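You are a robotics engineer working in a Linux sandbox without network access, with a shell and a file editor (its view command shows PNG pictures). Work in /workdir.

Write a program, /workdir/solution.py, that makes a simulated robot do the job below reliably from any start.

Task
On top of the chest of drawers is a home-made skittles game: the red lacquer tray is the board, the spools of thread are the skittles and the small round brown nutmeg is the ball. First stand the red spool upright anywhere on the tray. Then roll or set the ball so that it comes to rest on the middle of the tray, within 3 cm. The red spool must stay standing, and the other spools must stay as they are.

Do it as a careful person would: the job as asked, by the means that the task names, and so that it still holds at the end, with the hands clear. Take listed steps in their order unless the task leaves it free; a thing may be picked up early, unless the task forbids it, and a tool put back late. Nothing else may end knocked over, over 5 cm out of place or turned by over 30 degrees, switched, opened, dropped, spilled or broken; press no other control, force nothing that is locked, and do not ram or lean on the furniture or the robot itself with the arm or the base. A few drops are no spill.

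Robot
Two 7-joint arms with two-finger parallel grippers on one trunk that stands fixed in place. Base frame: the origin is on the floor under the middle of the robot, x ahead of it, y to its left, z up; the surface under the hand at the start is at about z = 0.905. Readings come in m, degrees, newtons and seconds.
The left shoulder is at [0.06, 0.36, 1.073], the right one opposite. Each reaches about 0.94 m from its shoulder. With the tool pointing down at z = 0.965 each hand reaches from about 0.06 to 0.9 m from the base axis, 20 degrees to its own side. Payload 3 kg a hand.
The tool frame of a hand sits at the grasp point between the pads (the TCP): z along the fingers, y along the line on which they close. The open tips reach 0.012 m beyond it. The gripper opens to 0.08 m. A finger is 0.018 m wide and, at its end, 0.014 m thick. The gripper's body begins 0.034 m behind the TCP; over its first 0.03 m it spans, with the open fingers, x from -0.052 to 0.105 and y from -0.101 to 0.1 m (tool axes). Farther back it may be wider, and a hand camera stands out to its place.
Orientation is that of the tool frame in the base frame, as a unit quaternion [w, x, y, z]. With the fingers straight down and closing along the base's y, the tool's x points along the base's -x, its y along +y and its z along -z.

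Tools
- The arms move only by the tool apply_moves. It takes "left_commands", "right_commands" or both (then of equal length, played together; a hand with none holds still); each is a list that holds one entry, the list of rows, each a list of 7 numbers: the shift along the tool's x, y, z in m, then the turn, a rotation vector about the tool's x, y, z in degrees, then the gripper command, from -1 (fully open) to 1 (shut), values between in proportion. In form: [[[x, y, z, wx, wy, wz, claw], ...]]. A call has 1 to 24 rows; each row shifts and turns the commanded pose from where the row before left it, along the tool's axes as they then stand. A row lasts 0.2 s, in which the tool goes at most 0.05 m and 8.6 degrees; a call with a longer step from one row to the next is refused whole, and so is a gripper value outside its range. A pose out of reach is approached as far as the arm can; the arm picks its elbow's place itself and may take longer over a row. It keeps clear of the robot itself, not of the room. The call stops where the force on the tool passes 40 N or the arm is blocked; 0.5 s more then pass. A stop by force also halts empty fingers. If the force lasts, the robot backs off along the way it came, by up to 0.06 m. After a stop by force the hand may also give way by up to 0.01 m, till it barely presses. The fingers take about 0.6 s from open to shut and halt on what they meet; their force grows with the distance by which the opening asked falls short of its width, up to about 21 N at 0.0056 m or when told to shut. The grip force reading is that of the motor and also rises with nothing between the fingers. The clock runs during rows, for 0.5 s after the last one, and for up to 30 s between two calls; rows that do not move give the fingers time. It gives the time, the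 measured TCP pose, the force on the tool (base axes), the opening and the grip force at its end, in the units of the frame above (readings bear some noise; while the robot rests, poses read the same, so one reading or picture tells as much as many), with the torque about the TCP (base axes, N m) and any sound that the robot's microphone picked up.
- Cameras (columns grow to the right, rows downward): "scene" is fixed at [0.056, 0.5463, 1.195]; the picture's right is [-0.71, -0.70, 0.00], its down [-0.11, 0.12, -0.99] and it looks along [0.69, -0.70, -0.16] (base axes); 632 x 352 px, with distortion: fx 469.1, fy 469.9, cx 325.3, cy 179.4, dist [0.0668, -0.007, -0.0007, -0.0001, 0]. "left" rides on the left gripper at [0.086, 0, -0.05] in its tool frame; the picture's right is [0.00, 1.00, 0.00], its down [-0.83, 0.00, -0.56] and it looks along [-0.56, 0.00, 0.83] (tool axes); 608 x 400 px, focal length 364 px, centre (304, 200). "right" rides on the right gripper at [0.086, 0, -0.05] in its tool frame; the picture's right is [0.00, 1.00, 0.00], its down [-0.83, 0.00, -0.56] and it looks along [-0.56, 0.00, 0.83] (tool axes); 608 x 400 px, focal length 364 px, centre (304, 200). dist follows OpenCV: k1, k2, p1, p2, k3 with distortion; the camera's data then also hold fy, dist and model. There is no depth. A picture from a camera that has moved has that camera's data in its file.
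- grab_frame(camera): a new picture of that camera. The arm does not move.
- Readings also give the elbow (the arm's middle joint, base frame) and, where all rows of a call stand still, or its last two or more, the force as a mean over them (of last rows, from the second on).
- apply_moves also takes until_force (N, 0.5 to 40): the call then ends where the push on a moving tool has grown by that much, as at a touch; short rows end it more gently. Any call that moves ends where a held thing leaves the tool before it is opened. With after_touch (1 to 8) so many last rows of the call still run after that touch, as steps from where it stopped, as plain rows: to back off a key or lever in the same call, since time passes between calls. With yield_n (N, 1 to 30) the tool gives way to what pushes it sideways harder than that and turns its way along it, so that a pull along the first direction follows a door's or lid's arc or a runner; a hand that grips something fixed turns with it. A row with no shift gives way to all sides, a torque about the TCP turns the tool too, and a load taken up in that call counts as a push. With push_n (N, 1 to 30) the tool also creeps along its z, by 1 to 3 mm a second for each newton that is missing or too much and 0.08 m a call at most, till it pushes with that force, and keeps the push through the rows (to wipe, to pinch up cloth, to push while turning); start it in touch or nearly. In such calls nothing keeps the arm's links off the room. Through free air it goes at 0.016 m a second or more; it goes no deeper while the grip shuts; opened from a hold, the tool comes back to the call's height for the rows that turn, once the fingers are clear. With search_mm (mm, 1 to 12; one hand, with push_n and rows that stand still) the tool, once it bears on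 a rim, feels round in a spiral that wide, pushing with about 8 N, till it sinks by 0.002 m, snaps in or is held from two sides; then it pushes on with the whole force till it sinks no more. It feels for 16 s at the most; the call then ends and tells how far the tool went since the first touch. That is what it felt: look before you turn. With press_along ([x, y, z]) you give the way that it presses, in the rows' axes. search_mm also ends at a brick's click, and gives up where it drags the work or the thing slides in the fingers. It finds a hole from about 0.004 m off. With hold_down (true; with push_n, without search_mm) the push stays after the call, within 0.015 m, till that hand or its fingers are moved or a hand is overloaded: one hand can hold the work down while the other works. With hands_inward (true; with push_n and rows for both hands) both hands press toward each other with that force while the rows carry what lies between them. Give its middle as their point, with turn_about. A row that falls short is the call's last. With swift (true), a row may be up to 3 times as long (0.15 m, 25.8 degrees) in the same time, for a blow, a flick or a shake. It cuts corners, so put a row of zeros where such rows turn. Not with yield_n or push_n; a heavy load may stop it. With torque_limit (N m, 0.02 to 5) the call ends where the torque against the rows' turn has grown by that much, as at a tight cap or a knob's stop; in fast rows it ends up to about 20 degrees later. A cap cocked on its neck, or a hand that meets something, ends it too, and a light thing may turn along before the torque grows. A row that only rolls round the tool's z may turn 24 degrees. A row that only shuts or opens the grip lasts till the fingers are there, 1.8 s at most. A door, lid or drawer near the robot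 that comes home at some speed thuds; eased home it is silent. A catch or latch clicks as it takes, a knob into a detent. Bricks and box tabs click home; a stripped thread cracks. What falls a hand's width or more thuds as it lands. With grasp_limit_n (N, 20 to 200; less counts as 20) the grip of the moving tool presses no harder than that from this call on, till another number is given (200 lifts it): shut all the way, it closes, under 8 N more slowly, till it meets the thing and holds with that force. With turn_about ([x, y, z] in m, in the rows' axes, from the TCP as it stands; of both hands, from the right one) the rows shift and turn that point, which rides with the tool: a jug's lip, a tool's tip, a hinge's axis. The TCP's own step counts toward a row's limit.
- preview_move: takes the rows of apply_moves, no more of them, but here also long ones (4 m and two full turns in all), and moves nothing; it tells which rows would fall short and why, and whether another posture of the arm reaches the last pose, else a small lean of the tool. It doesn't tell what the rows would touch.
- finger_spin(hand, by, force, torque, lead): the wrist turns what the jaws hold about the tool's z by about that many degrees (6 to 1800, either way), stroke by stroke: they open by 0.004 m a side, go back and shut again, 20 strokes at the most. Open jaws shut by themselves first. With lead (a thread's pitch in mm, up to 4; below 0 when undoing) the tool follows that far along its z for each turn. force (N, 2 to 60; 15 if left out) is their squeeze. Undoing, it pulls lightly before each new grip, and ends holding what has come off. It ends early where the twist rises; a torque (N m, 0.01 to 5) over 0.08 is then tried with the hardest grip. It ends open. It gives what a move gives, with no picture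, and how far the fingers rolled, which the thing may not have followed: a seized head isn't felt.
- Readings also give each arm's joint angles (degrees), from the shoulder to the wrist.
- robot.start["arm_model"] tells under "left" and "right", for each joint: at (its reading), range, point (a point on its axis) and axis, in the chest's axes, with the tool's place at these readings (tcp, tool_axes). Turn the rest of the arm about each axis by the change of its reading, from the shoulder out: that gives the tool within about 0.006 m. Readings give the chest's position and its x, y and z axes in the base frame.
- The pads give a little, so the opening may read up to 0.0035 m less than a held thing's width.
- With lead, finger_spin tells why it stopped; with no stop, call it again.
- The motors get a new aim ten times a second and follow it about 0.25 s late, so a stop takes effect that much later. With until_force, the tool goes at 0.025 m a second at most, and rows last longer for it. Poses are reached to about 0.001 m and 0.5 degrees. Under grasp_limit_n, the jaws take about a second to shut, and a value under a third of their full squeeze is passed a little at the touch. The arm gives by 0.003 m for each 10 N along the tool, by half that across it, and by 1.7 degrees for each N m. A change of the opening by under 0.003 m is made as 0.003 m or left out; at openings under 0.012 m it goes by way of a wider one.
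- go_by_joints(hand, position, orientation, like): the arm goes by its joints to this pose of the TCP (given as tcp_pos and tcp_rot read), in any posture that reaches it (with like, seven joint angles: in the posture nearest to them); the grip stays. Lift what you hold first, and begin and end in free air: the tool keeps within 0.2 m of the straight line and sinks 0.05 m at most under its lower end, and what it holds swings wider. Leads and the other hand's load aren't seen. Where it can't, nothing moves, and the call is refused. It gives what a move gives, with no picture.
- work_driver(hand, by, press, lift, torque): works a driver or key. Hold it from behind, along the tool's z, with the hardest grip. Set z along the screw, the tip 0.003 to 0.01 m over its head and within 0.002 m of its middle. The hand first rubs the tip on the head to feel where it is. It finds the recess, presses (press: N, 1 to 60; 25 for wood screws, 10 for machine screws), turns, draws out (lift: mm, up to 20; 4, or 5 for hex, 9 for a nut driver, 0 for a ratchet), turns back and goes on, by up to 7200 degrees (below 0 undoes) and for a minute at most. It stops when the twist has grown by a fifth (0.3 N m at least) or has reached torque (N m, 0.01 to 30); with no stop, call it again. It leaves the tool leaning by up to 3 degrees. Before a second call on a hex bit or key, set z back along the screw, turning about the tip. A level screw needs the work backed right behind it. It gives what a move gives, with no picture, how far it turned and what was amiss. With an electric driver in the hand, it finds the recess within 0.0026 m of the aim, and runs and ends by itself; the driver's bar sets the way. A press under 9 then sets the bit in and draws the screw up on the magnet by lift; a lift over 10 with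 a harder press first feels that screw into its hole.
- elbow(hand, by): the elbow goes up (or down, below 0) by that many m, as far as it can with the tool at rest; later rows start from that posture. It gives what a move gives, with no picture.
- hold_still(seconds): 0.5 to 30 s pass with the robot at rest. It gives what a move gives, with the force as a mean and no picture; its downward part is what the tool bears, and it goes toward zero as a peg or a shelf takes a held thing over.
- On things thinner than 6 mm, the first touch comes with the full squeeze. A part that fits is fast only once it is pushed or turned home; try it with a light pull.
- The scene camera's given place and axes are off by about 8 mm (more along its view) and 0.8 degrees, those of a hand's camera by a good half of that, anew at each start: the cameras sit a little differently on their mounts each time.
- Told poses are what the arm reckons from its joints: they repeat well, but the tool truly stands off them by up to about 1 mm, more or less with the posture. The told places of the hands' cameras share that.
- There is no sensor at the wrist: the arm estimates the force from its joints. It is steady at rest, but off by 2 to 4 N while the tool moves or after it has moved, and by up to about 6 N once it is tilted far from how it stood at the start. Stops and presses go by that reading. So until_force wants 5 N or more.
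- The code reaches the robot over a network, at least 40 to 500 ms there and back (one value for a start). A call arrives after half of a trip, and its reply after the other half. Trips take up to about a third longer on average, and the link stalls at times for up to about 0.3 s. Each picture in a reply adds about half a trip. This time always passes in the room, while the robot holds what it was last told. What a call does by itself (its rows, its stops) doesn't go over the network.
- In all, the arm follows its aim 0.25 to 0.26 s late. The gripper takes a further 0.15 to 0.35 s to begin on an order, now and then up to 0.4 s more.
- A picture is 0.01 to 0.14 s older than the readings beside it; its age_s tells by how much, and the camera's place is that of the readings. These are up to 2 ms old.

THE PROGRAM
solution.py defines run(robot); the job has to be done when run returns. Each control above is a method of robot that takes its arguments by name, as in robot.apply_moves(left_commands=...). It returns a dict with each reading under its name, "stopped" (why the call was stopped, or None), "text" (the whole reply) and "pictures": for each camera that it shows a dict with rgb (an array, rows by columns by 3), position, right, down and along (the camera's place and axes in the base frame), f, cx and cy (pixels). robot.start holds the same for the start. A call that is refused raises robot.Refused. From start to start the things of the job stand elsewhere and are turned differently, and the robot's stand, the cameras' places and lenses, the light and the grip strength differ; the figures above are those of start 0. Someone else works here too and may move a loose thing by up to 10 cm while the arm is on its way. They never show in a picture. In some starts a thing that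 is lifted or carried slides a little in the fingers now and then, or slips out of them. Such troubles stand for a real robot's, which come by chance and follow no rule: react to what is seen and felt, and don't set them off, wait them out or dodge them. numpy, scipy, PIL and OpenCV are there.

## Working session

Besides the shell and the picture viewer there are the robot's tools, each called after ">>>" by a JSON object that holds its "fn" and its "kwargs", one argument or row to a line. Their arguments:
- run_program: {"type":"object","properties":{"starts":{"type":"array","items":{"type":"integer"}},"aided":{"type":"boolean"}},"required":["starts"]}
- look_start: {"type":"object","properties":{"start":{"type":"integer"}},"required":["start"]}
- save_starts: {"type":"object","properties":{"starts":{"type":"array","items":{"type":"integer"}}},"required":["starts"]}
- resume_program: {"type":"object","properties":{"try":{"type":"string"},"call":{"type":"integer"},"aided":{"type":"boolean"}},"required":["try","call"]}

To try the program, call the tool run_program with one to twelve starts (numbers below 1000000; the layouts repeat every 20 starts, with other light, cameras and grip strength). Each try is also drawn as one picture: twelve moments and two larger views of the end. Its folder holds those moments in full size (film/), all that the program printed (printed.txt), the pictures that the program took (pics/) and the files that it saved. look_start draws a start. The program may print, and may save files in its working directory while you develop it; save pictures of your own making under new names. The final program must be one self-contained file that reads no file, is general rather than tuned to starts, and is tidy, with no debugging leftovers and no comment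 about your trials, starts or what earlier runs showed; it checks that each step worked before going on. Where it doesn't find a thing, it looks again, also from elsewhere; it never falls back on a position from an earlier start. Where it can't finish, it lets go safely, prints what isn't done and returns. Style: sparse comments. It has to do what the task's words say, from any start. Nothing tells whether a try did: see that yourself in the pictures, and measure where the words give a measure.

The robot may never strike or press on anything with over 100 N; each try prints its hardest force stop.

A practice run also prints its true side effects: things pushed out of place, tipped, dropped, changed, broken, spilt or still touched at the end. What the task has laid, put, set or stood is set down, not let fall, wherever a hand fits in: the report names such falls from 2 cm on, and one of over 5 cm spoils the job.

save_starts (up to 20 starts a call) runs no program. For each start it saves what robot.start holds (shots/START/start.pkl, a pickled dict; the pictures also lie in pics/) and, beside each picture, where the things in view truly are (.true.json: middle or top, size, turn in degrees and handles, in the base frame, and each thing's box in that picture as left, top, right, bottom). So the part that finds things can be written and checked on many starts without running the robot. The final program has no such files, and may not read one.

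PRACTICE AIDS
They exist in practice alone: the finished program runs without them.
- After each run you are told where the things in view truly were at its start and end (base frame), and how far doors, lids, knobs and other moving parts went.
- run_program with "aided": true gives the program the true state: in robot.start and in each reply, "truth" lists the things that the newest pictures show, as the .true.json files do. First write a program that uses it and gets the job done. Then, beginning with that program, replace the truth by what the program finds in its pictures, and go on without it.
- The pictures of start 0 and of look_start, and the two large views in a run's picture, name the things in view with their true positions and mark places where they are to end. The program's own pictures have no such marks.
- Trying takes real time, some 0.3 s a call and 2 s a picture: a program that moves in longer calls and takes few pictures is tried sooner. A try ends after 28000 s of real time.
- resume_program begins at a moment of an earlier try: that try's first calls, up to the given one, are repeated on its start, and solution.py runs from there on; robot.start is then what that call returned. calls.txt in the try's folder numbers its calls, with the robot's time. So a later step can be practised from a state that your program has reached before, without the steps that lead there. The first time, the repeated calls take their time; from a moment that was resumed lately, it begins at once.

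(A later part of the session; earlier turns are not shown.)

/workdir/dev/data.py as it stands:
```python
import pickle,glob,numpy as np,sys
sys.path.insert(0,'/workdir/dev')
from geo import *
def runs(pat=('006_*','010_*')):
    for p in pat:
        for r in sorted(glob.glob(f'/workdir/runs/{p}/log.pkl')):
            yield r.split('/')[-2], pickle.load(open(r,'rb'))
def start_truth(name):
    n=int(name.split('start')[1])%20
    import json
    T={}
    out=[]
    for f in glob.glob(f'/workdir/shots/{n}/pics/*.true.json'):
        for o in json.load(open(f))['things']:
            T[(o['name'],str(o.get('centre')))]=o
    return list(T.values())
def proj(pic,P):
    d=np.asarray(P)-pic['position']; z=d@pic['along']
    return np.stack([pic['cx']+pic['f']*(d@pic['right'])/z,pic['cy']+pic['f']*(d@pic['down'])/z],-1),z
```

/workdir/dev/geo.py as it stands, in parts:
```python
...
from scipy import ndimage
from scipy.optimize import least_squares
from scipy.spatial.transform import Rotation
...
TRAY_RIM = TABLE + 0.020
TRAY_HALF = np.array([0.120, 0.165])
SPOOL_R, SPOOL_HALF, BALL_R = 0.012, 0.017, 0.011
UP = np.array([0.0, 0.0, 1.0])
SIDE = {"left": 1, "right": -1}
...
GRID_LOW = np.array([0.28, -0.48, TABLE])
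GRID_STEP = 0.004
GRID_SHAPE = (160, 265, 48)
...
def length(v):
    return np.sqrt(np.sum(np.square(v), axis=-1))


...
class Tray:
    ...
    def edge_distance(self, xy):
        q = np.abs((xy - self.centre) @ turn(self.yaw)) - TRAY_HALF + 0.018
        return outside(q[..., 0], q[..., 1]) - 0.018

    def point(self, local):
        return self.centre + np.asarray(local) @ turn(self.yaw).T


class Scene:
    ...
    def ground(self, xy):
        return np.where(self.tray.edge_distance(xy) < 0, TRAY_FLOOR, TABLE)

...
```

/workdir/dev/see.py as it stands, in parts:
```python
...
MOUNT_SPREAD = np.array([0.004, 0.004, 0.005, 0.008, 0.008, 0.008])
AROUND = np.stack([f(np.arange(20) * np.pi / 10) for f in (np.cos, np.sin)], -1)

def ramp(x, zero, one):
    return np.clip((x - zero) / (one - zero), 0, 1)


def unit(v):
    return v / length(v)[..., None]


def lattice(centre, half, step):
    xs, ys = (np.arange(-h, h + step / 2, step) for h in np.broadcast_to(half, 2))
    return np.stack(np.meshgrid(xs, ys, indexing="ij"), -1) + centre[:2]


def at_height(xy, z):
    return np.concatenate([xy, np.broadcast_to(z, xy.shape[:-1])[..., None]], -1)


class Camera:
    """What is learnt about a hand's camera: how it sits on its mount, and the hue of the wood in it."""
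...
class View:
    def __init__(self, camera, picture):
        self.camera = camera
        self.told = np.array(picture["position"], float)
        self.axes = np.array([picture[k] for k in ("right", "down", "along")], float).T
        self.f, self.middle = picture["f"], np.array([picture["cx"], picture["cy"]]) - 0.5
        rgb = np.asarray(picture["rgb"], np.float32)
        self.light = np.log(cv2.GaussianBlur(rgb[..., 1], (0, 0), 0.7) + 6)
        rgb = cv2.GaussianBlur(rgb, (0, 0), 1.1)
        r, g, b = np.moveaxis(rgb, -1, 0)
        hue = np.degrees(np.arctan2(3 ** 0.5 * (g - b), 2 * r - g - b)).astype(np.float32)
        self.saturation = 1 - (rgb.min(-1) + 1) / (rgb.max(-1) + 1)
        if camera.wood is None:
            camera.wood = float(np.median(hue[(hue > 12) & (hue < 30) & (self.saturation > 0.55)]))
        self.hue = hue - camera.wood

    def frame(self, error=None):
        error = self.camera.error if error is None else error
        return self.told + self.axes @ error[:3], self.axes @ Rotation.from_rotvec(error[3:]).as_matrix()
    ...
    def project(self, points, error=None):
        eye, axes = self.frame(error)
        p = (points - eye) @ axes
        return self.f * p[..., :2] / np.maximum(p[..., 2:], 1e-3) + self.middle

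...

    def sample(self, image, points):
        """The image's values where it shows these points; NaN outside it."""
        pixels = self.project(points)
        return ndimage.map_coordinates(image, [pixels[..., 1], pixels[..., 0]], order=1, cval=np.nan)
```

```bash
cd /workdir/dev && python3 - <<'E'
s=open('see.py').read()
s=s[:s.index('    def sample(self')]+'''    def sample(self, image, points):
        """The image's values where it shows these points; NaN outside it."""
        pixels = self.project(points)
        return ndimage.map_coordinates(image, [pixels[..., 1], pixels[..., 0]], order=1, cval=np.nan)


def within(x, low, high, soft):
    return np.nan_to_num(np.minimum(ramp(x, low - soft, low), ramp(x, high + soft, high)))


def contrast(view, image, centres, ring, radius, width, full):
    """How much of a round outline shows a step in the image; it peaks softly at the best fit."""
    step = (view.sample(image, centres[:, None] + (radius - width) * ring)
            - view.sample(image, centres[:, None] + (radius + width) * ring))
    return np.tanh(np.nan_to_num(step) / full).mean(-1)


def top_fit(view, centres, width):
    tops, ring = centres + UP * SPOOL_HALF, at_height(AROUND, 0.0)
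    colour = view.sample(view.cream, tops[:, None] + 0.007 * ring).mean(-1)
    return np.nan_to_num(colour) * contrast(view, view.light, tops, ring, SPOOL_R, width, 0.25)


def ball_fit(view, centres, width):
    sight = unit(centres - view.eye)
    across = unit(np.cross(sight, [1.0, 0.0, 0.0]))
    ring = AROUND @ np.stack([across, np.cross(sight, across)], -2)
    inner = centres[:, None] + 0.006 * ring
    colour = (within(view.sample(view.hue, inner).mean(-1), 3.5, 9, 3)
              * within(view.sample(view.saturation, inner).mean(-1), 0.48, 0.78, 0.08))
    return colour * contrast(view, view.hue, centres, ring, BALL_R - 0.001, width, 3.0)


def peaks(view, scene, fit, height, seeds, least):
    """The middles, this high over the ground, where the fit is best; each with its fit."""
    def fits(xy, width):
        centres = at_height(xy, scene.ground(xy) + height)
        return centres, fit(view, centres, width)

    found = []
    scores = fits(seeds, 0.003)[1] if len(seeds) else np.zeros(1)
    while scores.max() > 0.6 * least and len(found) < 12:
        centre = seeds[scores.argmax()]
        scores[length(seeds - centre) < 0.016] = 0
        for step, width in ((0.001, 0.0025), (0.00025, 0.0018)):
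            centres, fine = fits(lattice(centre, 4 * step, step).reshape(-1, 2), width)
            centre = centres[fine.argmax()]
        found.append((centre, fine.max()))
    return [(centre, score) for centre, score in found if score > least]


def seeds_where(view, scene, mask, height):
    xy = lattice(GRID_MIDDLE, GRID_HALF, 0.002).reshape(-1, 2)
    return xy[view.sample(mask, at_height(xy, scene.ground(xy) + height)) > 0.5]


def standing_spools(view, scene):
    return peaks(view, scene, top_fit, SPOOL_HALF, seeds_where(view, scene, view.cream, 2 * SPOOL_HALF), 0.6)


def balls(view, scene):
    brown = within(view.hue, 3, 9, 2) * within(view.saturation, 0.48, 0.78, 0.08)
    seeds = seeds_where(view, scene, cv2.blur(brown, (7, 7)), BALL_R)
    return peaks(view, scene, ball_fit, BALL_R, seeds, 0.5)


def find_tray(views):
    """Fits the tray's outline to its rim, which is redder than the wood round it."""
    step = 0.004
    points = at_height(lattice(GRID_MIDDLE, GRID_HALF, step), TRAY_RIM - 0.002)
    red = np.array([view.sample(view.red, points) for view in views])
    red = (np.nansum(red, 0) / np.maximum(np.isfinite(red).sum(0), 1)).astype(np.float32)
    best = (-np.inf,)
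    for yaw in np.arange(-90.0, 90.0, 3.0):
        d = Tray(np.zeros(2), yaw).edge_distance(lattice(np.zeros(2), 0.216, step))
        kernel = (-np.sign(d) * (np.abs(d) < 0.010)).astype(np.float32)
        match = cv2.filter2D(red, -1, kernel, borderType=cv2.BORDER_CONSTANT)
        best = max(best, (match.max(), *points.reshape(-1, 3)[match.argmax(), :2], yaw))
    straight = [[(side * TRAY_HALF[0], s * TRAY_HALF[1]), (side, 0)] for side in (-1, 1) for s in np.linspace(-0.85, 0.85, 24)]
    straight += [[(s * TRAY_HALF[0], side * TRAY_HALF[1]), (0, side)] for side in (-1, 1) for s in np.linspace(-0.8, 0.8, 18)]
    edge, normal = np.moveaxis(np.array(straight), 1, 0)

    def fit(p, width):
        tray = Tray(p[:2], p[2])
        pair = at_height(tray.point([edge - width * normal, edge + width * normal]), TRAY_RIM - 0.002)
        return np.nanmean([np.subtract(*view.sample(view.red, pair)) for view in views])

    p = np.array(best[1:])
    for width in (0.004, 0.0015):
        simplex = p + np.vstack([np.zeros(3), np.diag([width, width, 400 * width])])
        p = minimize(lambda q: -fit(q, width), p, method="Nelder-Mead",
                     options=dict(initial_simplex=simplex, xatol=1e-3, fatol=1e-3)).x
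    return Tray(p[:2], p[2]), fit(p, 0.004)
'''
s=s.replace('''        self.hue = hue - camera.wood
''','''        self.hue = hue - camera.wood
        self.cream = within(self.hue, 11, 25, 4) * within(self.saturation, 0.33, 0.63, 0.07)
        self.red = within(self.hue, -25, -8, 6) * ramp(self.saturation, 0.25, 0.4)
''')
s=s.replace("AROUND = ","GRID_HALF = (np.array(GRID_SHAPE[:2]) - 1) * GRID_STEP / 2\nGRID_MIDDLE = GRID_LOW[:2] + GRID_HALF\nAROUND = ",1)
open('see.py','w').write(s)
g=open('geo.py').read().replace("import least_squares","import least_squares, minimize"); open('geo.py','w').write(g)
E
cat > t_det.py <<'E'
from data import *
from see import *
import warnings,time; warnings.simplefilter('ignore')
from collections import defaultdict
ERR=pickle.load(open('err.pkl','rb')); S=defaultdict(list)
np.set_printoptions(suppress=True,linewidth=200,precision=2)
for name,L in runs():
    cams={h:Camera() for h in SIDE}
    for h in SIDE: cams[h].error=ERR[name,h]
    T=start_truth(name); tray=Tray(np.array([o for o in T if o['name']=='lacquer serving tray'][0]['centre'][:2]),0)
    sc=Scene(); sc.tray=tray
    for l in L:
        v=View(cams[l['cam']],l['pic']); tag=l['tag']
        if not(tag in('R1','R2','R3','L1','L2','L3','end') or tag.endswith(('hover','after','overview'))): continue
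        if tag in('R1','end'):
            t0=time.time(); t,q=find_tray([v]); S['tray'+l['cam']].append([*(t.centre-tray.centre)*1000,t.yaw,q,time.time()-t0])
        for kind,det,names,up in(('spool',standing_spools,('red','blue','green','yellow'),SPOOL_HALF),('ball',balls,('ball',),0)):
            t0=time.time(); F=det(v,sc); dt=time.time()-t0; hit=set()
            for c,s in F:
                d=[length(c[:2]-l['things'][n][:2]) for n in names]; i=np.argmin(d)
                if d[i]<0.006: hit.add(names[i]); S[kind+('near' if tag.endswith(('hover','after')) else '')].append([d[i]*1000,s,dt])
                else: print('FALSE',kind,name,tag,c.round(3).tolist(),round(s,2),round(d[i],3))
            for n in names:
                uv=v.project(l['things'][n]+UP*up)
                if n not in hit and 20<uv[0]<588 and 20<uv[1]<275 and tag!='L3': print('MISS',n,name,tag,uv)
for k,a in S.items():
    a=np.array(a); print(f'{k:14}{len(a):4}',*[np.nanquantile(a[:,i],[0,.02,.5,.98,1]) for i in range(a.shape[1])])
E
time python3 t_det.py
```

```text
FALSE ball 006_start0 R1 [0.759, -0.198, 0.921] 0.71 0.298
FALSE ball 006_start0 L1 [0.758, -0.185, 0.921] 0.64 0.285
FALSE ball 006_start0 L1 [0.76, -0.118, 0.921] 0.56 0.221
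FALSE ball 006_start0 L3 [0.397, 0.323, 0.916] 0.58 0.371
FALSE ball 006_start0 L3 [0.75, 0.198, 0.916] 0.57 0.124
FALSE ball 006_start0 R2 [0.754, -0.193, 0.921] 0.84 0.292
FALSE ball 006_start0 R2 [0.76, -0.073, 0.921] 0.6 0.179
FALSE spool 006_start0 R3 [0.397, 0.102, 0.922] 0.91 0.173
FALSE ball 006_start0 R3 [0.762, -0.078, 0.921] 0.71 0.185
FALSE ball 006_start0 R3 [0.757, -0.198, 0.921] 0.7 0.298
FALSE ball 006_start0 R3 [0.762, -0.138, 0.921] 0.71 0.241
FALSE ball 006_start0 R3 [0.385, -0.069, 0.916] 0.53 0.342
FALSE ball 006_start0 red_hover [0.587, -0.008, 0.921] 0.61 0.141
FALSE ball 006_start0 red_overview [0.75, -0.195, 0.921] 0.69 0.293
FALSE ball 006_start0 red_overview [0.759, -0.239, 0.921] 0.58 0.338
FALSE ball 006_start0 red_overview [0.76, -0.075, 0.921] 0.54 0.181
FALSE ball 006_start0 ball_overview [0.757, -0.195, 0.921] 0.62 0.293
FALSE ball 006_start0 ball_overview [0.759, -0.074, 0.921] 0.55 0.179
FALSE ball 006_start0 ball_overview [0.759, -0.238, 0.921] 0.54 0.335
FALSE ball 006_start0 ball_after [0.734, -0.107, 0.921] 0.5 0.081
FALSE ball 006_start0 ball_after [0.804, -0.005, 0.916] 0.52 0.198
FALSE ball 006_start0 end [0.755, -0.196, 0.921] 0.74 0.109
FALSE ball 006_start0 end [0.759, -0.071, 0.921] 0.58 0.12
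FALSE ball 006_start0 end [0.76, -0.242, 0.921] 0.52 0.141
FALSE spool 006_start1 R1 [0.783, 0.13, 0.922] 0.63 0.24
FALSE ball 006_start1 R1 [0.677, -0.177, 0.921] 0.63 0.263
FALSE ball 006_start1 R1 [0.675, -0.295, 0.921] 0.66 0.378
FALSE ball 006_start1 L1 [0.815, 0.203, 0.916] 0.51 0.241
FALSE ball 006_start1 L2 [0.551, 0.501, 0.916] 0.5 0.428
FALSE ball 006_start1 L2 [0.504, 0.502, 0.916] 0.53 0.438
FALSE ball 006_start1 L2 [0.522, 0.501, 0.916] 0.55 0.433
FALSE ball 006_start1 L2 [0.566, 0.502, 0.916] 0.57 0.427
FALSE spool 006_start1 L3 [0.364, 0.383, 0.922] 0.64 0.407
FALSE ball 006_start1 L3 [0.728, 0.13, 0.916] 0.5 0.13
FALSE ball 006_start1 L3 [0.756, 0.119, 0.916] 0.61 0.153
FALSE ball 006_start1 R2 [0.674, -0.294, 0.921] 0.83 0.376
FALSE ball 006_start1 R2 [0.679, -0.177, 0.921] 0.52 0.263
FALSE spool 006_start1 R3 [0.363, -0.234, 0.922] 0.62 0.298
FALSE ball 006_start1 R3 [0.678, -0.299, 0.921] 0.72 0.382
FALSE ball 006_start1 red_overview [0.675, -0.232, 0.921] 0.65 0.316
FALSE ball 006_start1 red_overview [0.67, -0.295, 0.921] 0.59 0.377
FALSE ball 006_start1 red_overview [0.675, -0.173, 0.921] 0.6 0.258
FALSE ball 006_start1 red_hover [0.736, 0.03, 0.916] 0.53 0.135
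FALSE ball 006_start1 red_overview [0.671, -0.295, 0.921] 0.72 0.377
FALSE ball 006_start1 red_overview [0.753, 0.065, 0.916] 0.54 0.144
FALSE ball 006_start1 red_overview [0.676, -0.172, 0.921] 0.59 0.258
FALSE ball 006_start1 red_overview [0.727, 0.155, 0.916] 0.61 0.141
FALSE ball 006_start1 red_overview [0.675, -0.234, 0.921] 0.53 0.318
FALSE ball 006_start1 red_overview [0.785, 0.197, 0.916] 0.71 0.213
FALSE ball 006_start11 R1 [0.678, -0.093, 0.921] 0.65 0.316
FALSE ball 006_start11 L2 [0.679, 0.035, 0.921] 0.63 0.23
FALSE ball 006_start11 L3 [0.398, 0.325, 0.916] 0.67 0.19
FALSE ball 006_start11 R2 [0.676, -0.091, 0.921] 0.91 0.313
FALSE ball 006_start11 R2 [0.677, -0.027, 0.921] 0.6 0.266
FALSE spool 006_start11 R3 [0.359, -0.088, 0.922] 0.61 0.301
FALSE ball 006_start11 R3 [0.676, -0.035, 0.921] 0.64 0.271
FALSE ball 006_start11 R3 [0.675, -0.096, 0.921] 0.59 0.316
FALSE ball 006_start11 red_after [0.555, 0.084, 0.921] 0.63 0.101
FALSE ball 006_start11 red_overview [0.68, 0.025, 0.921] 0.58 0.236
FALSE ball 006_start11 red_overview [0.679, -0.035, 0.921] 0.54 0.273
FALSE ball 006_start11 red_overview [0.677, -0.097, 0.921] 0.59 0.318
FALSE ball 006_start11 red_overview [0.667, 0.079, 0.921] 0.51 0.199
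FALSE ball 006_start11 end [0.678, 0.025, 0.921] 0.61 0.116
FALSE ball 006_start11 end [0.669, 0.079, 0.921] 0.57 0.146
FALSE ball 006_start11 end [0.676, -0.098, 0.921] 0.52 0.112
FALSE ball 006_start19 R1 [0.628, -0.087, 0.921] 0.59 0.367
FALSE ball 006_start19 L1 [0.63, 0.044, 0.921] 0.73 0.271
FALSE ball 006_start19 L1 [0.625, -0.078, 0.921] 0.66 0.358
FALSE ball 006_start19 L1 [0.627, -0.013, 0.921] 0.55 0.308
FALSE ball 006_start19 L2 [0.664, 0.293, 0.916] 0.68 0.256
FALSE ball 006_start19 L2 [0.763, 0.323, 0.916] 0.51 0.359
FALSE ball 006_start19 L3 [0.646, 0.211, 0.916] 0.63 0.226
FALSE ball 006_start19 L3 [0.661, 0.202, 0.916] 0.6 0.242
FALSE ball 006_start19 L3 [0.632, 0.219, 0.916] 0.58 0.212
FALSE ball 006_start19 L3 [0.719, 0.199, 0.916] 0.62 0.299
FALSE ball 006_start19 L3 [0.347, 0.323, 0.916] 0.66 0.13
FALSE ball 006_start19 L3 [0.69, 0.195, 0.916] 0.74 0.27
FALSE ball 006_start19 L3 [0.782, 0.236, 0.916] 0.54 0.362
FALSE ball 006_start19 R2 [0.624, -0.076, 0.921] 0.78 0.355
FALSE ball 006_start19 R3 [0.301, -0.021, 0.916] 0.62 0.265
FALSE ball 006_start19 R3 [0.628, -0.021, 0.921] 0.63 0.314
FALSE ball 006_start19 R3 [0.322, -0.043, 0.916] 0.66 0.276
FALSE ball 006_start19 R3 [0.624, -0.082, 0.921] 0.55 0.36
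FALSE ball 006_start19 R3 [0.332, -0.049, 0.916] 0.7 0.278
FALSE ball 006_start19 red_hover [0.64, 0.312, 0.916] 0.53 0.241
FALSE ball 006_start19 red_hover [0.688, 0.262, 0.916] 0.6 0.272
FALSE ball 006_start19 red_overview [0.629, 0.039, 0.921] 0.6 0.274
FALSE ball 006_start19 red_hover [0.719, 0.279, 0.916] 0.56 0.306
FALSE ball 006_start19 red_hover [0.705, 0.269, 0.916] 0.56 0.29
FALSE ball 006_start19 red_after [0.504, 0.102, 0.921] 0.54 0.141
FALSE ball 006_start19 red_overview [0.629, 0.037, 0.921] 0.62 0.275
FALSE ball 006_start19 red_overview [0.616, 0.094, 0.921] 0.63 0.231
FALSE ball 006_start19 red_overview [0.628, -0.022, 0.921] 0.55 0.315
FALSE ball 006_start19 red_overview [0.627, -0.088, 0.921] 0.57 0.367
FALSE ball 006_start19 ball_overview [0.631, 0.035, 0.921] 0.64 0.17
FALSE ball 006_start19 ball_overview [0.624, -0.087, 0.921] 0.51 0.247
FALSE ball 006_start19 end [0.63, 0.038, 0.921] 0.63 0.117
FALSE ball 006_start19 end [0.629, -0.026, 0.921] 0.56 0.099
FALSE ball 006_start2 R1 [0.676, -0.172, 0.921] 0.69 0.271
FALSE ball 006_start2 R1 [0.678, -0.11, 0.921] 0.67 0.217
FALSE ball 006_start2 R1 [0.68, -0.05, 0.921] 0.66 0.17
FALSE ball 006_start2 L1 [0.675, -0.042, 0.921] 0.66 0.161
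FALSE ball 006_start2 L1 [0.701, 0.047, 0.916] 0.5 0.14
FALSE ball 006_start2 L1 [0.672, -0.16, 0.921] 0.6 0.258
FALSE ball 006_start2 L1 [0.619, 0.061, 0.916] 0.57 0.058
FALSE ball 006_start2 L2 [0.556, 0.499, 0.916] 0.59 0.425
FALSE ball 006_start2 L2 [0.486, 0.504, 0.916] 0.51 0.437
FALSE spool 006_start2 L3 [0.362, 0.382, 0.922] 0.64 0.368
FALSE ball 006_start2 L3 [0.759, 0.286, 0.916] 0.62 0.289
FALSE ball 006_start2 L3 [0.758, 0.122, 0.916] 0.59 0.201
FALSE ball 006_start2 L3 [0.773, 0.121, 0.916] 0.57 0.215
FALSE ball 006_start2 R2 [0.671, -0.168, 0.921] 0.86 0.265
FALSE ball 006_start2 R2 [0.679, -0.047, 0.921] 0.57 0.168
FALSE ball 006_start2 R2 [0.676, -0.104, 0.921] 0.54 0.211
FALSE ball 006_start2 R2 [0.765, 0.219, 0.916] 0.54 0.249
FALSE ball 006_start2 R3 [0.678, -0.11, 0.921] 0.67 0.217
FALSE ball 006_start2 R3 [0.676, -0.172, 0.921] 0.66 0.271
FALSE ball 006_start2 red_hover [0.652, 0.057, 0.916] 0.51 0.091
FALSE ball 006_start2 red_after [0.679, 0.022, 0.921] 0.63 0.127
FALSE ball 006_start2 red_after [0.653, 0.009, 0.921] 0.55 0.111
FALSE ball 006_start2 red_overview [0.674, -0.165, 0.921] 0.81 0.264
FALSE ball 006_start2 red_overview [0.677, -0.104, 0.921] 0.55 0.211
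FALSE ball 006_start2 end [0.674, -0.166, 0.921] 0.87 0.107
FALSE ball 006_start2 end [0.677, -0.05, 0.921] 0.6 0.116
FALSE ball 006_start2 end [0.661, 0.006, 0.921] 0.52 0.146
FALSE ball 006_start2 end [0.678, -0.103, 0.921] 0.72 0.098
FALSE ball 006_start6 L1 [0.785, -0.13, 0.921] 0.53 0.311
FALSE spool 006_start6 L3 [0.362, 0.383, 0.922] 0.62 0.33
FALSE ball 006_start6 L3 [0.712, 0.286, 0.916] 0.61 0.118
FALSE ball 006_start6 L3 [0.398, 0.373, 0.916] 0.67 0.364
FALSE ball 006_start6 L3 [0.758, 0.273, 0.916] 0.69 0.12
FALSE ball 006_start6 L3 [0.724, 0.281, 0.916] 0.56 0.116
FALSE ball 006_start6 L3 [0.328, 0.323, 0.916] 0.54 0.402
FALSE ball 006_start6 L3 [0.378, 0.39, 0.916] 0.52 0.39
FALSE spool 006_start6 R3 [0.405, 0.157, 0.922] 0.69 0.148
FALSE ball 006_start6 red_after [0.706, -0.024, 0.921] 0.58 0.192
FALSE spool 006_start6 ball_after [0.761, -0.101, 0.927] 0.67 0.008
FALSE ball 006_start6 ball_after [0.755, -0.056, 0.921] 0.55 0.074
FALSE ball 010_start23 R1 [0.716, -0.195, 0.921] 0.64 0.331
FALSE ball 010_start23 L1 [0.718, -0.068, 0.921] 0.66 0.21
FALSE ball 010_start23 L1 [0.718, -0.189, 0.921] 0.63 0.325
FALSE ball 010_start23 L1 [0.719, -0.123, 0.921] 0.53 0.262
FALSE spool 010_start23 L3 [0.367, 0.381, 0.922] 0.63 0.341
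FALSE ball 010_start23 L3 [0.33, 0.345, 0.916] 0.56 0.379
FALSE ball 010_start23 L3 [0.702, 0.221, 0.916] 0.52 0.112
FALSE ball 010_start23 L3 [0.751, 0.196, 0.916] 0.63 0.131
FALSE ball 010_start23 R2 [0.72, -0.075, 0.921] 0.51 0.218
FALSE ball 010_start23 R3 [0.721, -0.078, 0.921] 0.74 0.221
FALSE ball 010_start23 R3 [0.72, -0.138, 0.921] 0.67 0.277
FALSE ball 010_start23 R3 [0.718, -0.199, 0.921] 0.68 0.335
FALSE ball 010_start23 red_overview [0.722, -0.198, 0.921] 0.67 0.335
FALSE ball 010_start23 red_overview [0.72, -0.239, 0.921] 0.52 0.375
FALSE ball 010_start23 red_overview [0.756, -0.093, 0.916] 0.51 0.249
FALSE ball 010_start23 ball_after [0.692, -0.108, 0.921] 0.54 0.076
FALSE ball 010_start23 end [0.721, -0.197, 0.921] 0.68 0.113
FALSE ball 010_start23 end [0.721, -0.239, 0.921] 0.56 0.139
FALSE ball 010_start24 R1 [0.624, -0.204, 0.921] 0.66 0.33
FALSE ball 010_start24 R1 [0.626, -0.143, 0.921] 0.63 0.284
FALSE ball 010_start24 R1 [0.629, -0.081, 0.921] 0.61 0.246
FALSE ball 010_start24 L1 [0.626, -0.073, 0.921] 0.57 0.239
FALSE ball 010_start24 L1 [0.626, -0.13, 0.921] 0.59 0.275
FALSE ball 010_start24 L2 [0.502, 0.501, 0.916] 0.51 0.446
FALSE ball 010_start24 L2 [0.525, 0.5, 0.916] 0.51 0.45
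FALSE ball 010_start24 L2 [0.623, 0.225, 0.916] 0.53 0.255
FALSE ball 010_start24 L3 [0.319, 0.342, 0.916] 0.56 0.302
FALSE ball 010_start24 L3 [0.768, 0.124, 0.916] 0.52 0.345
FALSE ball 010_start24 R2 [0.62, -0.199, 0.921] 0.7 0.323
FALSE ball 010_start24 R3 [0.626, -0.204, 0.921] 0.71 0.331
FALSE ball 010_start24 R3 [0.63, -0.143, 0.921] 0.68 0.287
FALSE ball 010_start24 red_hover [0.522, -0.032, 0.921] 0.63 0.132
FALSE ball 010_start24 red_overview [0.622, -0.202, 0.921] 0.7 0.327
FALSE ball 010_start24 red_overview [0.625, -0.074, 0.921] 0.63 0.239
FALSE ball 010_start24 red_overview [0.623, -0.188, 0.921] 0.5 0.316
FALSE ball 010_start24 red_after [0.628, -0.076, 0.921] 0.61 0.242
FALSE ball 010_start24 red_after [0.611, -0.022, 0.921] 0.53 0.201
FALSE ball 010_start24 red_overview [0.626, -0.075, 0.921] 0.69 0.24
FALSE ball 010_start24 red_overview [0.623, -0.201, 0.921] 0.69 0.326
FALSE ball 010_start24 red_overview [0.725, 0.34, 0.916] 0.54 0.408
FALSE ball 010_start24 ball_hover [0.434, -0.023, 0.921] 0.52 0.084
FALSE ball 010_start24 ball_hover [0.51, 0.036, 0.916] 0.52 0.086
FALSE ball 010_start24 end [0.627, -0.076, 0.921] 0.64 0.12
FALSE ball 010_start24 end [0.622, -0.201, 0.921] 0.69 0.106
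FALSE ball 010_start24 end [0.629, -0.137, 0.921] 0.52 0.099
FALSE ball 010_start25 L1 [0.806, -0.19, 0.921] 0.54 0.347
FALSE spool 010_start25 L3 [0.386, 0.414, 0.922] 0.66 0.362
FALSE ball 010_start25 L3 [0.793, 0.204, 0.916] 0.55 0.152
FALSE ball 010_start25 L3 [0.813, 0.196, 0.916] 0.54 0.166
FALSE ball 010_start25 R2 [0.803, -0.075, 0.921] 0.6 0.245
FALSE ball 010_start25 R2 [0.797, -0.193, 0.921] 0.5 0.346
FALSE spool 010_start25 R3 [0.418, 0.102, 0.922] 0.77 0.147
FALSE ball 010_start25 R3 [0.803, -0.139, 0.921] 0.7 0.3
FALSE ball 010_start25 R3 [0.802, -0.2, 0.921] 0.67 0.355
FALSE ball 010_start27 R1 [0.678, -0.111, 0.921] 0.65 0.352
FALSE ball 010_start27 R1 [0.679, -0.049, 0.921] 0.6 0.304
FALSE ball 010_start27 L1 [0.679, 0.015, 0.921] 0.75 0.257
FALSE ball 010_start27 L1 [0.675, -0.098, 0.921] 0.57 0.34
FALSE ball 010_start27 L1 [0.675, -0.044, 0.921] 0.53 0.297
FALSE ball 010_start27 L3 [0.767, 0.271, 0.916] 0.74 0.293
FALSE ball 010_start27 L3 [0.399, 0.372, 0.916] 0.58 0.206
FALSE ball 010_start27 L3 [0.732, 0.276, 0.916] 0.82 0.263
FALSE ball 010_start27 R2 [0.674, -0.108, 0.921] 0.88 0.348
FALSE ball 010_start27 R2 [0.68, 0.013, 0.921] 0.52 0.259
FALSE ball 010_start27 R2 [0.677, -0.044, 0.921] 0.52 0.298
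FALSE ball 010_start27 R3 [0.675, -0.112, 0.921] 0.69 0.352
FALSE ball 010_start27 R3 [0.676, -0.052, 0.921] 0.66 0.304
FALSE ball 010_start27 R3 [0.346, -0.056, 0.916] 0.54 0.279
FALSE ball 010_start27 red_hover [0.658, 0.025, 0.921] 0.74 0.235
FALSE ball 010_start27 red_hover [0.642, 0.04, 0.921] 0.65 0.213
FALSE ball 010_start27 red_hover [0.627, 0.033, 0.921] 0.64 0.208
FALSE ball 010_start27 red_hover [0.773, 0.107, 0.916] 0.67 0.298
FALSE ball 010_start27 red_after [0.669, 0.069, 0.921] 0.81 0.216
FALSE ball 010_start27 red_after [0.671, 0.008, 0.921] 0.66 0.256
FALSE ball 010_start27 red_after [0.718, -0.071, 0.916] 0.57 0.345
FALSE ball 010_start27 red_overview [0.677, -0.107, 0.921] 0.69 0.349
FALSE ball 010_start27 red_overview [0.661, 0.06, 0.921] 0.63 0.215
FALSE ball 010_start27 ball_after [0.648, -0.023, 0.921] 0.58 0.075
FALSE ball 010_start27 end [0.676, -0.109, 0.921] 0.81 0.109
FALSE ball 010_start27 end [0.661, 0.063, 0.921] 0.57 0.144
FALSE ball 010_start27 end [0.669, -0.051, 0.921] 0.54 0.089
FALSE spool 010_start28 R1 [0.746, 0.118, 0.922] 0.65 0.173
FALSE ball 010_start28 R1 [0.677, -0.139, 0.921] 0.72 0.329
FALSE ball 010_start28 R1 [0.678, -0.077, 0.921] 0.66 0.281
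FALSE ball 010_start28 L1 [0.677, -0.011, 0.921] 0.65 0.233
FALSE ball 010_start28 L1 [0.676, -0.126, 0.921] 0.66 0.318
FALSE ball 010_start28 L1 [0.674, -0.063, 0.921] 0.55 0.267
FALSE ball 010_start28 L3 [0.756, 0.189, 0.916] 0.74 0.265
FALSE ball 010_start28 L3 [0.715, 0.208, 0.916] 0.65 0.231
FALSE ball 010_start28 L3 [0.699, 0.217, 0.916] 0.59 0.219
FALSE ball 010_start28 L3 [0.668, 0.306, 0.916] 0.5 0.242
FALSE ball 010_start28 L3 [0.399, 0.319, 0.916] 0.54 0.207
FALSE ball 010_start28 L3 [0.77, 0.19, 0.916] 0.71 0.279
FALSE ball 010_start28 L3 [0.723, 0.199, 0.916] 0.63 0.236
FALSE ball 010_start28 R2 [0.674, -0.135, 0.921] 0.85 0.324
FALSE ball 010_start28 R2 [0.679, -0.014, 0.921] 0.58 0.236
FALSE ball 010_start28 R3 [0.681, -0.079, 0.921] 0.69 0.283
FALSE ball 010_start28 R3 [0.676, -0.14, 0.921] 0.67 0.33
FALSE ball 010_start28 red_overview [0.675, -0.135, 0.921] 0.68 0.325
FALSE ball 010_start28 red_overview [0.679, -0.02, 0.921] 0.58 0.241
FALSE ball 010_start28 red_overview [0.675, -0.135, 0.921] 0.65 0.325
FALSE ball 010_start28 red_overview [0.662, 0.035, 0.921] 0.51 0.194
FALSE ball 010_start28 red_overview [0.681, -0.024, 0.921] 0.57 0.245
FALSE ball 010_start28 end [0.675, -0.135, 0.921] 0.62 0.108
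FALSE ball 010_start28 end [0.678, -0.017, 0.921] 0.53 0.119
FALSE ball 010_start29 R1 [0.676, -0.147, 0.921] 0.73 0.352
FALSE ball 010_start29 R1 [0.678, -0.088, 0.921] 0.63 0.306
FALSE ball 010_start29 L1 [0.678, -0.016, 0.921] 0.75 0.255
FALSE ball 010_start29 L1 [0.68, -0.127, 0.921] 0.56 0.338
FALSE ball 010_start29 L1 [0.679, -0.068, 0.921] 0.5 0.292
FALSE ball 010_start29 L3 [0.66, 0.318, 0.916] 0.63 0.248
FALSE ball 010_start29 L3 [0.761, 0.197, 0.916] 0.75 0.285
FALSE ball 010_start29 L3 [0.704, 0.217, 0.916] 0.6 0.233
FALSE ball 010_start29 L3 [0.399, 0.321, 0.916] 0.54 0.193
FALSE ball 010_start29 L3 [0.742, 0.199, 0.916] 0.59 0.266
FALSE ball 010_start29 L3 [0.719, 0.207, 0.916] 0.6 0.245
FALSE ball 010_start29 R2 [0.674, -0.144, 0.921] 0.91 0.349
FALSE ball 010_start29 R3 [0.676, -0.09, 0.921] 0.68 0.307
FALSE ball 010_start29 R3 [0.675, -0.151, 0.921] 0.63 0.355
FALSE ball 010_start29 R3 [0.383, -0.09, 0.916] 0.53 0.256
FALSE ball 010_start29 red_after [0.678, 0.018, 0.921] 0.52 0.235
FALSE ball 010_start29 red_overview [0.675, -0.144, 0.921] 0.7 0.349
FALSE ball 010_start29 red_overview [0.679, -0.026, 0.921] 0.52 0.262
FALSE ball 010_start29 end [0.674, -0.144, 0.921] 0.63 0.108
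FALSE ball 010_start29 end [0.678, -0.025, 0.921] 0.55 0.118
FALSE ball 010_start30 R1 [0.688, -0.147, 0.921] 0.68 0.345
FALSE ball 010_start30 R1 [0.69, -0.087, 0.921] 0.65 0.289
FALSE ball 010_start30 L1 [0.69, -0.018, 0.921] 0.7 0.227
FALSE ball 010_start30 L1 [0.689, -0.132, 0.921] 0.53 0.331
FALSE ball 010_start30 L1 [0.711, 0.441, 0.916] 0.52 0.289
FALSE ball 010_start30 L3 [0.63, 0.29, 0.916] 0.63 0.118
FALSE ball 010_start30 L3 [0.677, 0.271, 0.916] 0.71 0.129
FALSE ball 010_start30 L3 [0.35, 0.366, 0.916] 0.53 0.297
FALSE ball 010_start30 L3 [0.645, 0.28, 0.916] 0.54 0.116
FALSE ball 010_start30 R2 [0.687, -0.143, 0.921] 0.84 0.341
FALSE ball 010_start30 R2 [0.69, -0.024, 0.921] 0.54 0.232
FALSE ball 010_start30 R3 [0.687, -0.148, 0.921] 0.65 0.346
FALSE ball 010_start30 R3 [0.688, -0.029, 0.921] 0.64 0.235
FALSE ball 010_start30 R3 [0.691, -0.087, 0.921] 0.66 0.289
FALSE ball 010_start30 red_overview [0.686, -0.143, 0.921] 0.74 0.341
FALSE ball 010_start30 red_overview [0.688, -0.021, 0.921] 0.58 0.229
FALSE ball 010_start30 red_overview [0.689, -0.081, 0.921] 0.51 0.284
FALSE ball 010_start30 ball_hover [0.619, 0.086, 0.916] 0.5 0.103
FALSE ball 010_start30 end [0.683, -0.142, 0.921] 0.81 0.106
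FALSE ball 010_start30 end [0.688, -0.081, 0.921] 0.53 0.097
FALSE ball 010_start32 R1 [0.659, -0.147, 0.921] 0.64 0.27
FALSE ball 010_start32 R1 [0.662, -0.089, 0.921] 0.57 0.218
FALSE ball 010_start32 L1 [0.663, -0.02, 0.921] 0.71 0.162
FALSE ball 010_start32 L1 [0.66, -0.133, 0.921] 0.54 0.257
FALSE ball 010_start32 L1 [0.661, -0.082, 0.921] 0.57 0.212
FALSE ball 010_start32 L3 [0.637, 0.284, 0.916] 0.66 0.197
FALSE ball 010_start32 L3 [0.668, 0.271, 0.916] 0.76 0.2
FALSE ball 010_start32 L3 [0.699, 0.269, 0.916] 0.63 0.217
FALSE ball 010_start32 R2 [0.658, -0.143, 0.921] 0.84 0.265
FALSE ball 010_start32 R3 [0.661, -0.087, 0.921] 0.65 0.216
FALSE ball 010_start32 R3 [0.663, -0.028, 0.921] 0.62 0.168
FALSE ball 010_start32 R3 [0.658, -0.148, 0.921] 0.64 0.27
FALSE ball 010_start32 R3 [0.328, -0.083, 0.916] 0.61 0.297
FALSE ball 010_start32 red_hover [0.712, 0.066, 0.916] 0.53 0.158
FALSE ball 010_start32 red_after [0.659, -0.021, 0.921] 0.79 0.16
FALSE ball 010_start32 red_after [0.643, 0.034, 0.921] 0.72 0.11
FALSE ball 010_start32 red_overview [0.661, -0.144, 0.921] 0.79 0.268
FALSE ball 010_start32 red_overview [0.661, -0.021, 0.921] 0.69 0.161
FALSE ball 010_start32 red_overview [0.661, -0.081, 0.921] 0.64 0.211
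FALSE ball 010_start32 red_overview [0.643, 0.029, 0.921] 0.54 0.112
FALSE ball 010_start32 ball_hover [0.633, 0.045, 0.921] 0.54 0.095
FALSE ball 010_start32 ball_hover [0.612, 0.034, 0.921] 0.62 0.088
FALSE ball 010_start32 ball_hover [0.504, 0.034, 0.921] 0.6 0.088
FALSE ball 010_start32 ball_hover [0.488, 0.035, 0.921] 0.52 0.098
FALSE ball 010_start32 ball_hover [0.503, 0.02, 0.921] 0.63 0.099
FALSE ball 010_start32 ball_after [0.622, -0.166, 0.921] 0.58 0.096
FALSE ball 010_start32 end [0.657, -0.144, 0.921] 0.84 0.108
FALSE ball 010_start32 end [0.661, -0.082, 0.921] 0.68 0.099
FALSE ball 010_start32 end [0.644, 0.028, 0.921] 0.56 0.142
FALSE ball 010_start32 end [0.661, -0.021, 0.921] 0.69 0.12
FALSE ball 010_start33 R1 [0.757, -0.197, 0.921] 0.69 0.413
FALSE ball 010_start33 L1 [0.759, -0.185, 0.921] 0.61 0.404
FALSE ball 010_start33 L1 [0.758, -0.123, 0.921] 0.55 0.353
FALSE ball 010_start33 L2 [0.71, 0.294, 0.916] 0.71 0.218
FALSE ball 010_start33 L3 [0.745, 0.197, 0.916] 0.71 0.208
FALSE ball 010_start33 L3 [0.756, 0.195, 0.916] 0.68 0.219
FALSE ball 010_start33 L3 [0.724, 0.205, 0.916] 0.56 0.19
FALSE ball 010_start33 L3 [0.661, 0.316, 0.916] 0.53 0.2
FALSE ball 010_start33 L3 [0.696, 0.221, 0.916] 0.5 0.169
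FALSE ball 010_start33 L3 [0.851, 0.235, 0.916] 0.55 0.32
FALSE ball 010_start33 R2 [0.756, -0.192, 0.921] 0.61 0.408
FALSE ball 010_start33 R2 [0.761, -0.072, 0.921] 0.61 0.316
FALSE ball 010_start33 R2 [0.754, -0.136, 0.921] 0.56 0.36
FALSE ball 010_start33 R3 [0.761, -0.138, 0.921] 0.76 0.367
FALSE ball 010_start33 R3 [0.761, -0.075, 0.921] 0.7 0.318
FALSE ball 010_start33 R3 [0.758, -0.198, 0.921] 0.72 0.414
FALSE ball 010_start33 R3 [0.385, -0.102, 0.916] 0.56 0.3
FALSE ball 010_start33 R3 [0.34, 0.121, 0.916] 0.59 0.204
FALSE ball 010_start33 end [0.632, 0.036, 0.916] 0.52 0.177
FALSE spool 010_start34 R1 [0.767, 0.101, 0.922] 0.67 0.227
FALSE ball 010_start34 R1 [0.677, -0.208, 0.921] 0.68 0.42
FALSE ball 010_start34 R1 [0.678, -0.147, 0.921] 0.63 0.36
FALSE ball 010_start34 R1 [0.678, -0.086, 0.921] 0.62 0.3
FALSE ball 010_start34 L1 [0.522, 0.165, 0.916] 0.55 0.101
FALSE spool 010_start34 L3 [0.368, 0.378, 0.922] 0.69 0.266
FALSE ball 010_start34 L3 [0.776, 0.267, 0.916] 0.79 0.173
FALSE ball 010_start34 L3 [0.737, 0.274, 0.916] 0.65 0.141
FALSE ball 010_start34 L3 [0.398, 0.373, 0.916] 0.66 0.272
FALSE ball 010_start34 L3 [0.707, 0.287, 0.916] 0.56 0.123
FALSE ball 010_start34 L3 [0.813, 0.272, 0.916] 0.51 0.21
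FALSE ball 010_start34 L3 [0.727, 0.278, 0.916] 0.55 0.134
FALSE ball 010_start34 L3 [0.792, 0.271, 0.916] 0.53 0.19
FALSE ball 010_start34 R2 [0.675, -0.203, 0.921] 0.91 0.415
FALSE ball 010_start34 R2 [0.678, -0.084, 0.921] 0.51 0.298
FALSE spool 010_start34 R3 [0.357, -0.161, 0.922] 0.61 0.303
FALSE ball 010_start34 R3 [0.677, -0.208, 0.921] 0.7 0.42
FALSE ball 010_start34 R3 [0.679, -0.148, 0.921] 0.66 0.361
FALSE ball 010_start34 red_overview [0.674, -0.203, 0.921] 0.87 0.415
FALSE ball 010_start35 R1 [0.589, 0.139, 0.916] 0.73 0.051
FALSE ball 010_start35 R1 [0.679, -0.094, 0.921] 0.65 0.284
FALSE ball 010_start35 R1 [0.68, -0.034, 0.921] 0.62 0.234
FALSE ball 010_start35 R1 [0.475, -0.162, 0.921] 0.51 0.322
FALSE ball 010_start35 L1 [0.675, -0.095, 0.921] 0.67 0.284
FALSE ball 010_start35 L2 [0.681, 0.032, 0.921] 0.78 0.186
FALSE ball 010_start35 R2 [0.673, -0.092, 0.921] 0.91 0.28
FALSE ball 010_start35 R2 [0.678, -0.027, 0.921] 0.74 0.228
FALSE ball 010_start35 R2 [0.765, 0.27, 0.916] 0.53 0.253
FALSE ball 010_start35 R2 [0.676, 0.029, 0.921] 0.5 0.185
FALSE ball 010_start35 R3 [0.677, -0.035, 0.921] 0.66 0.233
FALSE ball 010_start35 R3 [0.672, -0.097, 0.921] 0.6 0.284
FALSE ball 010_start35 R3 [0.589, 0.14, 0.916] 0.67 0.051
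FALSE ball 010_start35 R3 [0.382, -0.046, 0.916] 0.54 0.255
FALSE ball 010_start35 red_overview [0.677, 0.025, 0.921] 0.59 0.188
FALSE ball 010_start35 red_overview [0.663, 0.081, 0.921] 0.52 0.143
FALSE ball 010_start35 red_overview [0.674, -0.095, 0.921] 0.62 0.283
FALSE ball 010_start35 ball_hover [0.689, 0.259, 0.916] 0.67 0.182
FALSE ball 010_start35 end [0.678, 0.026, 0.921] 0.62 0.118
FALSE ball 010_start35 end [0.672, -0.099, 0.921] 0.63 0.109
FALSE ball 010_start35 end [0.67, 0.079, 0.921] 0.56 0.149
FALSE ball 010_start35 end [0.679, -0.04, 0.921] 0.53 0.099
FALSE ball 010_start36 L2 [0.773, -0.016, 0.921] 0.64 0.284
FALSE spool 010_start36 L3 [0.362, 0.378, 0.922] 0.65 0.232
FALSE ball 010_start36 L3 [0.397, 0.373, 0.916] 0.65 0.259
FALSE ball 010_start36 R2 [0.773, -0.142, 0.921] 0.84 0.39
FALSE spool 010_start36 R3 [0.402, 0.154, 0.922] 0.97 0.119
FALSE ball 010_start36 R3 [0.779, -0.087, 0.921] 0.72 0.345
FALSE ball 010_start36 R3 [0.774, -0.147, 0.921] 0.69 0.395
FALSE ball 010_start36 R3 [0.777, -0.027, 0.921] 0.7 0.295
FALSE ball 010_start36 R3 [0.355, 0.177, 0.916] 0.65 0.24
FALSE ball 010_start36 R3 [0.354, 0.185, 0.916] 0.51 0.24
FALSE ball 010_start36 red_overview [0.808, 0.348, 0.916] 0.57 0.258
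FALSE ball 010_start36 red_hover [0.745, 0.313, 0.916] 0.64 0.186
FALSE ball 010_start36 red_hover [0.764, 0.326, 0.916] 0.54 0.21
FALSE ball 010_start36 red_hover [0.7, 0.307, 0.916] 0.52 0.149
FALSE ball 010_start36 red_after [0.754, 0.033, 0.921] 0.84 0.235
FALSE ball 010_start36 red_after [0.764, -0.011, 0.921] 0.55 0.275
FALSE ball 010_start36 red_overview [0.777, -0.026, 0.921] 0.51 0.295
FALSE ball 010_start36 ball_hover [0.674, 0.243, 0.916] 0.56 0.09
FALSE ball 010_start36 ball_after [0.72, 0.017, 0.921] 0.52 0.116
FALSE ball 010_start36 end [0.774, -0.146, 0.921] 0.64 0.11
FALSE ball 010_start36 end [0.776, -0.086, 0.921] 0.54 0.098
trayright       27 [-4.27 -3.66 -0.65  0.28  0.31] [-1.15 -1.11 -0.1   1.2   1.52] [-0.74 -0.65 -0.09  0.4   0.53] [0.6  0.66 0.83 0.93 0.94] [0.16 0.16 0.17 0.18 0.19]
spool          445 [0.   0.   0.71 2.58 5.71] [0.61 0.75 0.98 1.   1.  ] [0.03 0.03 0.07 0.21 0.22]
ball           133 [0.   0.25 0.9  3.03 5.01] [0.57 0.65 0.83 0.99 1.  ] [0.02 0.02 0.03 0.04 0.04]
spoolnear       83 [0.   0.   1.03 5.11 5.5 ] [0.61 0.64 0.99 1.   1.  ] [0.01 0.01 0.02 0.04 0.04]
ballnear        56 [0.25 0.26 0.9  3.53 4.  ] [0.52 0.54 0.92 1.   1.  ] [0.02 0.02 0.03 0.05 0.05]
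trayleft         8 [-2.91 -2.79 -1.33 -0.2  -0.13] [-0.07 -0.04  0.57  1.76  1.85] [-0.22 -0.21 -0.09  0.16  0.19] [0.8  0.8  0.88 0.98 0.98] [0.16 0.16 0.18 0.19 0.19]
real	0m37.135s
user	1m4.821s
sys	0m0.791s
```

```bash
cd /workdir/dev && python3 - <<'E'
s=open('see.py').read()
a=s.index('def contrast('); b=s.index('def peaks(')
s=s[:a]+'''def round_fit(view, colour, image, full, centres, ring, width):
    """How well discs with this outline have the colour inside and a step down in the image all round."""
    def seen(layer, scale):
        return view.sample(layer, centres[:, None] + scale * ring)

    inside = np.nan_to_num((seen(colour, 0.3) + seen(colour, 0.65)) / 2).mean(-1)
    edge = np.tanh(np.nan_to_num(seen(image, 1 - width) - seen(image, 1 + width)) / full)
    return inside * (edge.mean(-1) - 0.3 * edge.std(-1))


def top_fit(view, centres, width):
    ring = SPOOL_R * at_height(AROUND, 0.0)
    return round_fit(view, view.cream, view.light, 0.2, centres + UP * SPOOL_HALF, ring, width)


def ball_fit(view, centres, width):
    sight = unit(centres - view.eye)
    across = unit(np.cross(sight, [1.0, 0.0, 0.0]))
    ring = (BALL_R - 0.001) * AROUND @ np.stack([across, np.cross(sight, across)], -2)
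    return round_fit(view, view.brown, view.hue, 2.5, centres, ring, width)


'''+s[b:]
s=s.replace("fits(seeds, 0.003)","fits(seeds, 0.3)").replace("((0.001, 0.0025), (0.00025, 0.0018))","((0.001, 0.25), (0.00025, 0.17))")
a=s.index('def balls('); b=s.index('def find_tray')
s=s[:a]+'''def balls(view, scene):
    return peaks(view, scene, ball_fit, BALL_R, seeds_where(view, scene, view.brown, BALL_R), 0.3)


'''+s[b:]
s=s.replace("2 * SPOOL_HALF), 0.6)","2 * SPOOL_HALF), 0.3)")
s=s.replace('''        self.red = ''','''        self.brown = (within(cv2.blur(self.hue, (3, 3)), 3.5, 8.5, 2.5)
                      * within(self.saturation, 0.48, 0.78, 0.08))
        self.red = ''')
s=s.replace("0.33, 0.63, 0.07)\n","0.33, 0.63, 0.07)\n        self.cream *= ramp(self.light - np.median(self.light), 0.0, 0.3)\n")
open('see.py','w').write(s)
t=open('t_det.py').read()
t=t.replace("else: print('FALSE',kind,name,tag,c.round(3).tolist(),round(s,2),round(d[i],3))","else: FA[kind].append((round(s,2),name,tag,c.round(3).tolist(),round(d[i],3)))")
t=t.replace("hit.add(names[i]);","hit.add(names[i]); LO[kind].append((round(s,2),name,tag,names[i],v.project(c).round().tolist()));")
t=t.replace("S=defaultdict(list)","S=defaultdict(list); FA=defaultdict(list); LO=defaultdict(list)")
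t=t.replace("if tag in('R1','end'):","if 0:")
t+='''
for k in FA:
    print(k,'false',len(FA[k]),[sum(f[0]>q for f in FA[k]) for q in (.4,.5,.6,.7)])
    for f in sorted(FA[k])[::-1][:7]: print('  F',*f)
    for f in sorted(LO[k])[:7]: print('  L',*f)
'''
open('t_det.py','w').write(t)
E
time python3 t_det.py | tail -50
```

```text
spool          453 [0.   0.   1.   3.6  5.85] [0.3  0.42 0.99 1.   1.  ] [0.02 0.03 0.08 0.24 0.26]
ball           133 [0.   0.25 1.   3.31 4.76] [0.36 0.6  0.85 0.99 1.  ] [0.02 0.02 0.03 0.05 0.05]
spoolnear       83 [0.25 0.25 1.25 5.01 5.55] [0.37 0.55 0.99 1.   1.  ] [0.01 0.01 0.02 0.04 0.04]
ballnear        55 [0.   0.25 1.25 4.42 5.  ] [0.34 0.37 0.92 1.   1.  ] [0.02 0.02 0.02 0.04 0.05]
spool false 287 [np.int64(74), np.int64(15), np.int64(3), np.int64(2)]
  F 0.99 010_start36 R3 [0.402, 0.154, 0.922] 0.119
  F 0.92 006_start0 R3 [0.397, 0.102, 0.922] 0.172
  F 0.69 010_start25 R3 [0.418, 0.102, 0.922] 0.147
  F 0.58 010_start34 R1 [0.766, 0.1, 0.922] 0.226
  F 0.58 006_start1 R1 [0.783, 0.129, 0.922] 0.239
  F 0.56 010_start28 R1 [0.745, 0.116, 0.922] 0.171
  F 0.55 010_start34 R3 [0.357, -0.161, 0.922] 0.304
  L 0.3 010_start32 L3 red [152.0, 316.0]
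  L 0.33 006_start0 L1 yellow [99.0, 304.0]
  L 0.33 006_start19 L3 yellow [50.0, 352.0]
  L 0.34 006_start0 R2 red [565.0, 9.0]
  L 0.35 006_start19 L3 green [21.0, 371.0]
  L 0.35 006_start19 R1 red [591.0, 136.0]
  L 0.37 010_start25 L1 green [51.0, 340.0]
ball false 221 [np.int64(94), np.int64(42), np.int64(19), np.int64(9)]
  F 0.79 010_start35 R2 [0.673, -0.092, 0.921] 0.28
  F 0.79 010_start34 R2 [0.673, -0.203, 0.921] 0.415
  F 0.78 006_start11 R2 [0.676, -0.091, 0.921] 0.312
  F 0.76 010_start27 R2 [0.674, -0.108, 0.921] 0.348
  F 0.74 010_start32 R2 [0.655, -0.143, 0.921] 0.264
  F 0.73 010_start34 red_overview [0.673, -0.203, 0.921] 0.415
  F 0.72 010_start32 end [0.656, -0.145, 0.921] 0.108
  L 0.34 006_start1 red_hover ball [450.0, 336.0]
  L 0.36 010_start25 R2 ball [596.0, 88.0]
  L 0.37 010_start33 red_hover ball [421.0, 301.0]
  L 0.39 010_start25 ball_hover ball [170.0, 306.0]
  L 0.42 010_start34 red_hover ball [487.0, 350.0]
  L 0.45 010_start32 red_hover ball [23.0, 124.0]
  L 0.51 010_start34 red_hover ball [367.0, 328.0]
real	0m35.200s
user	1m3.340s
sys	0m0.615s
```

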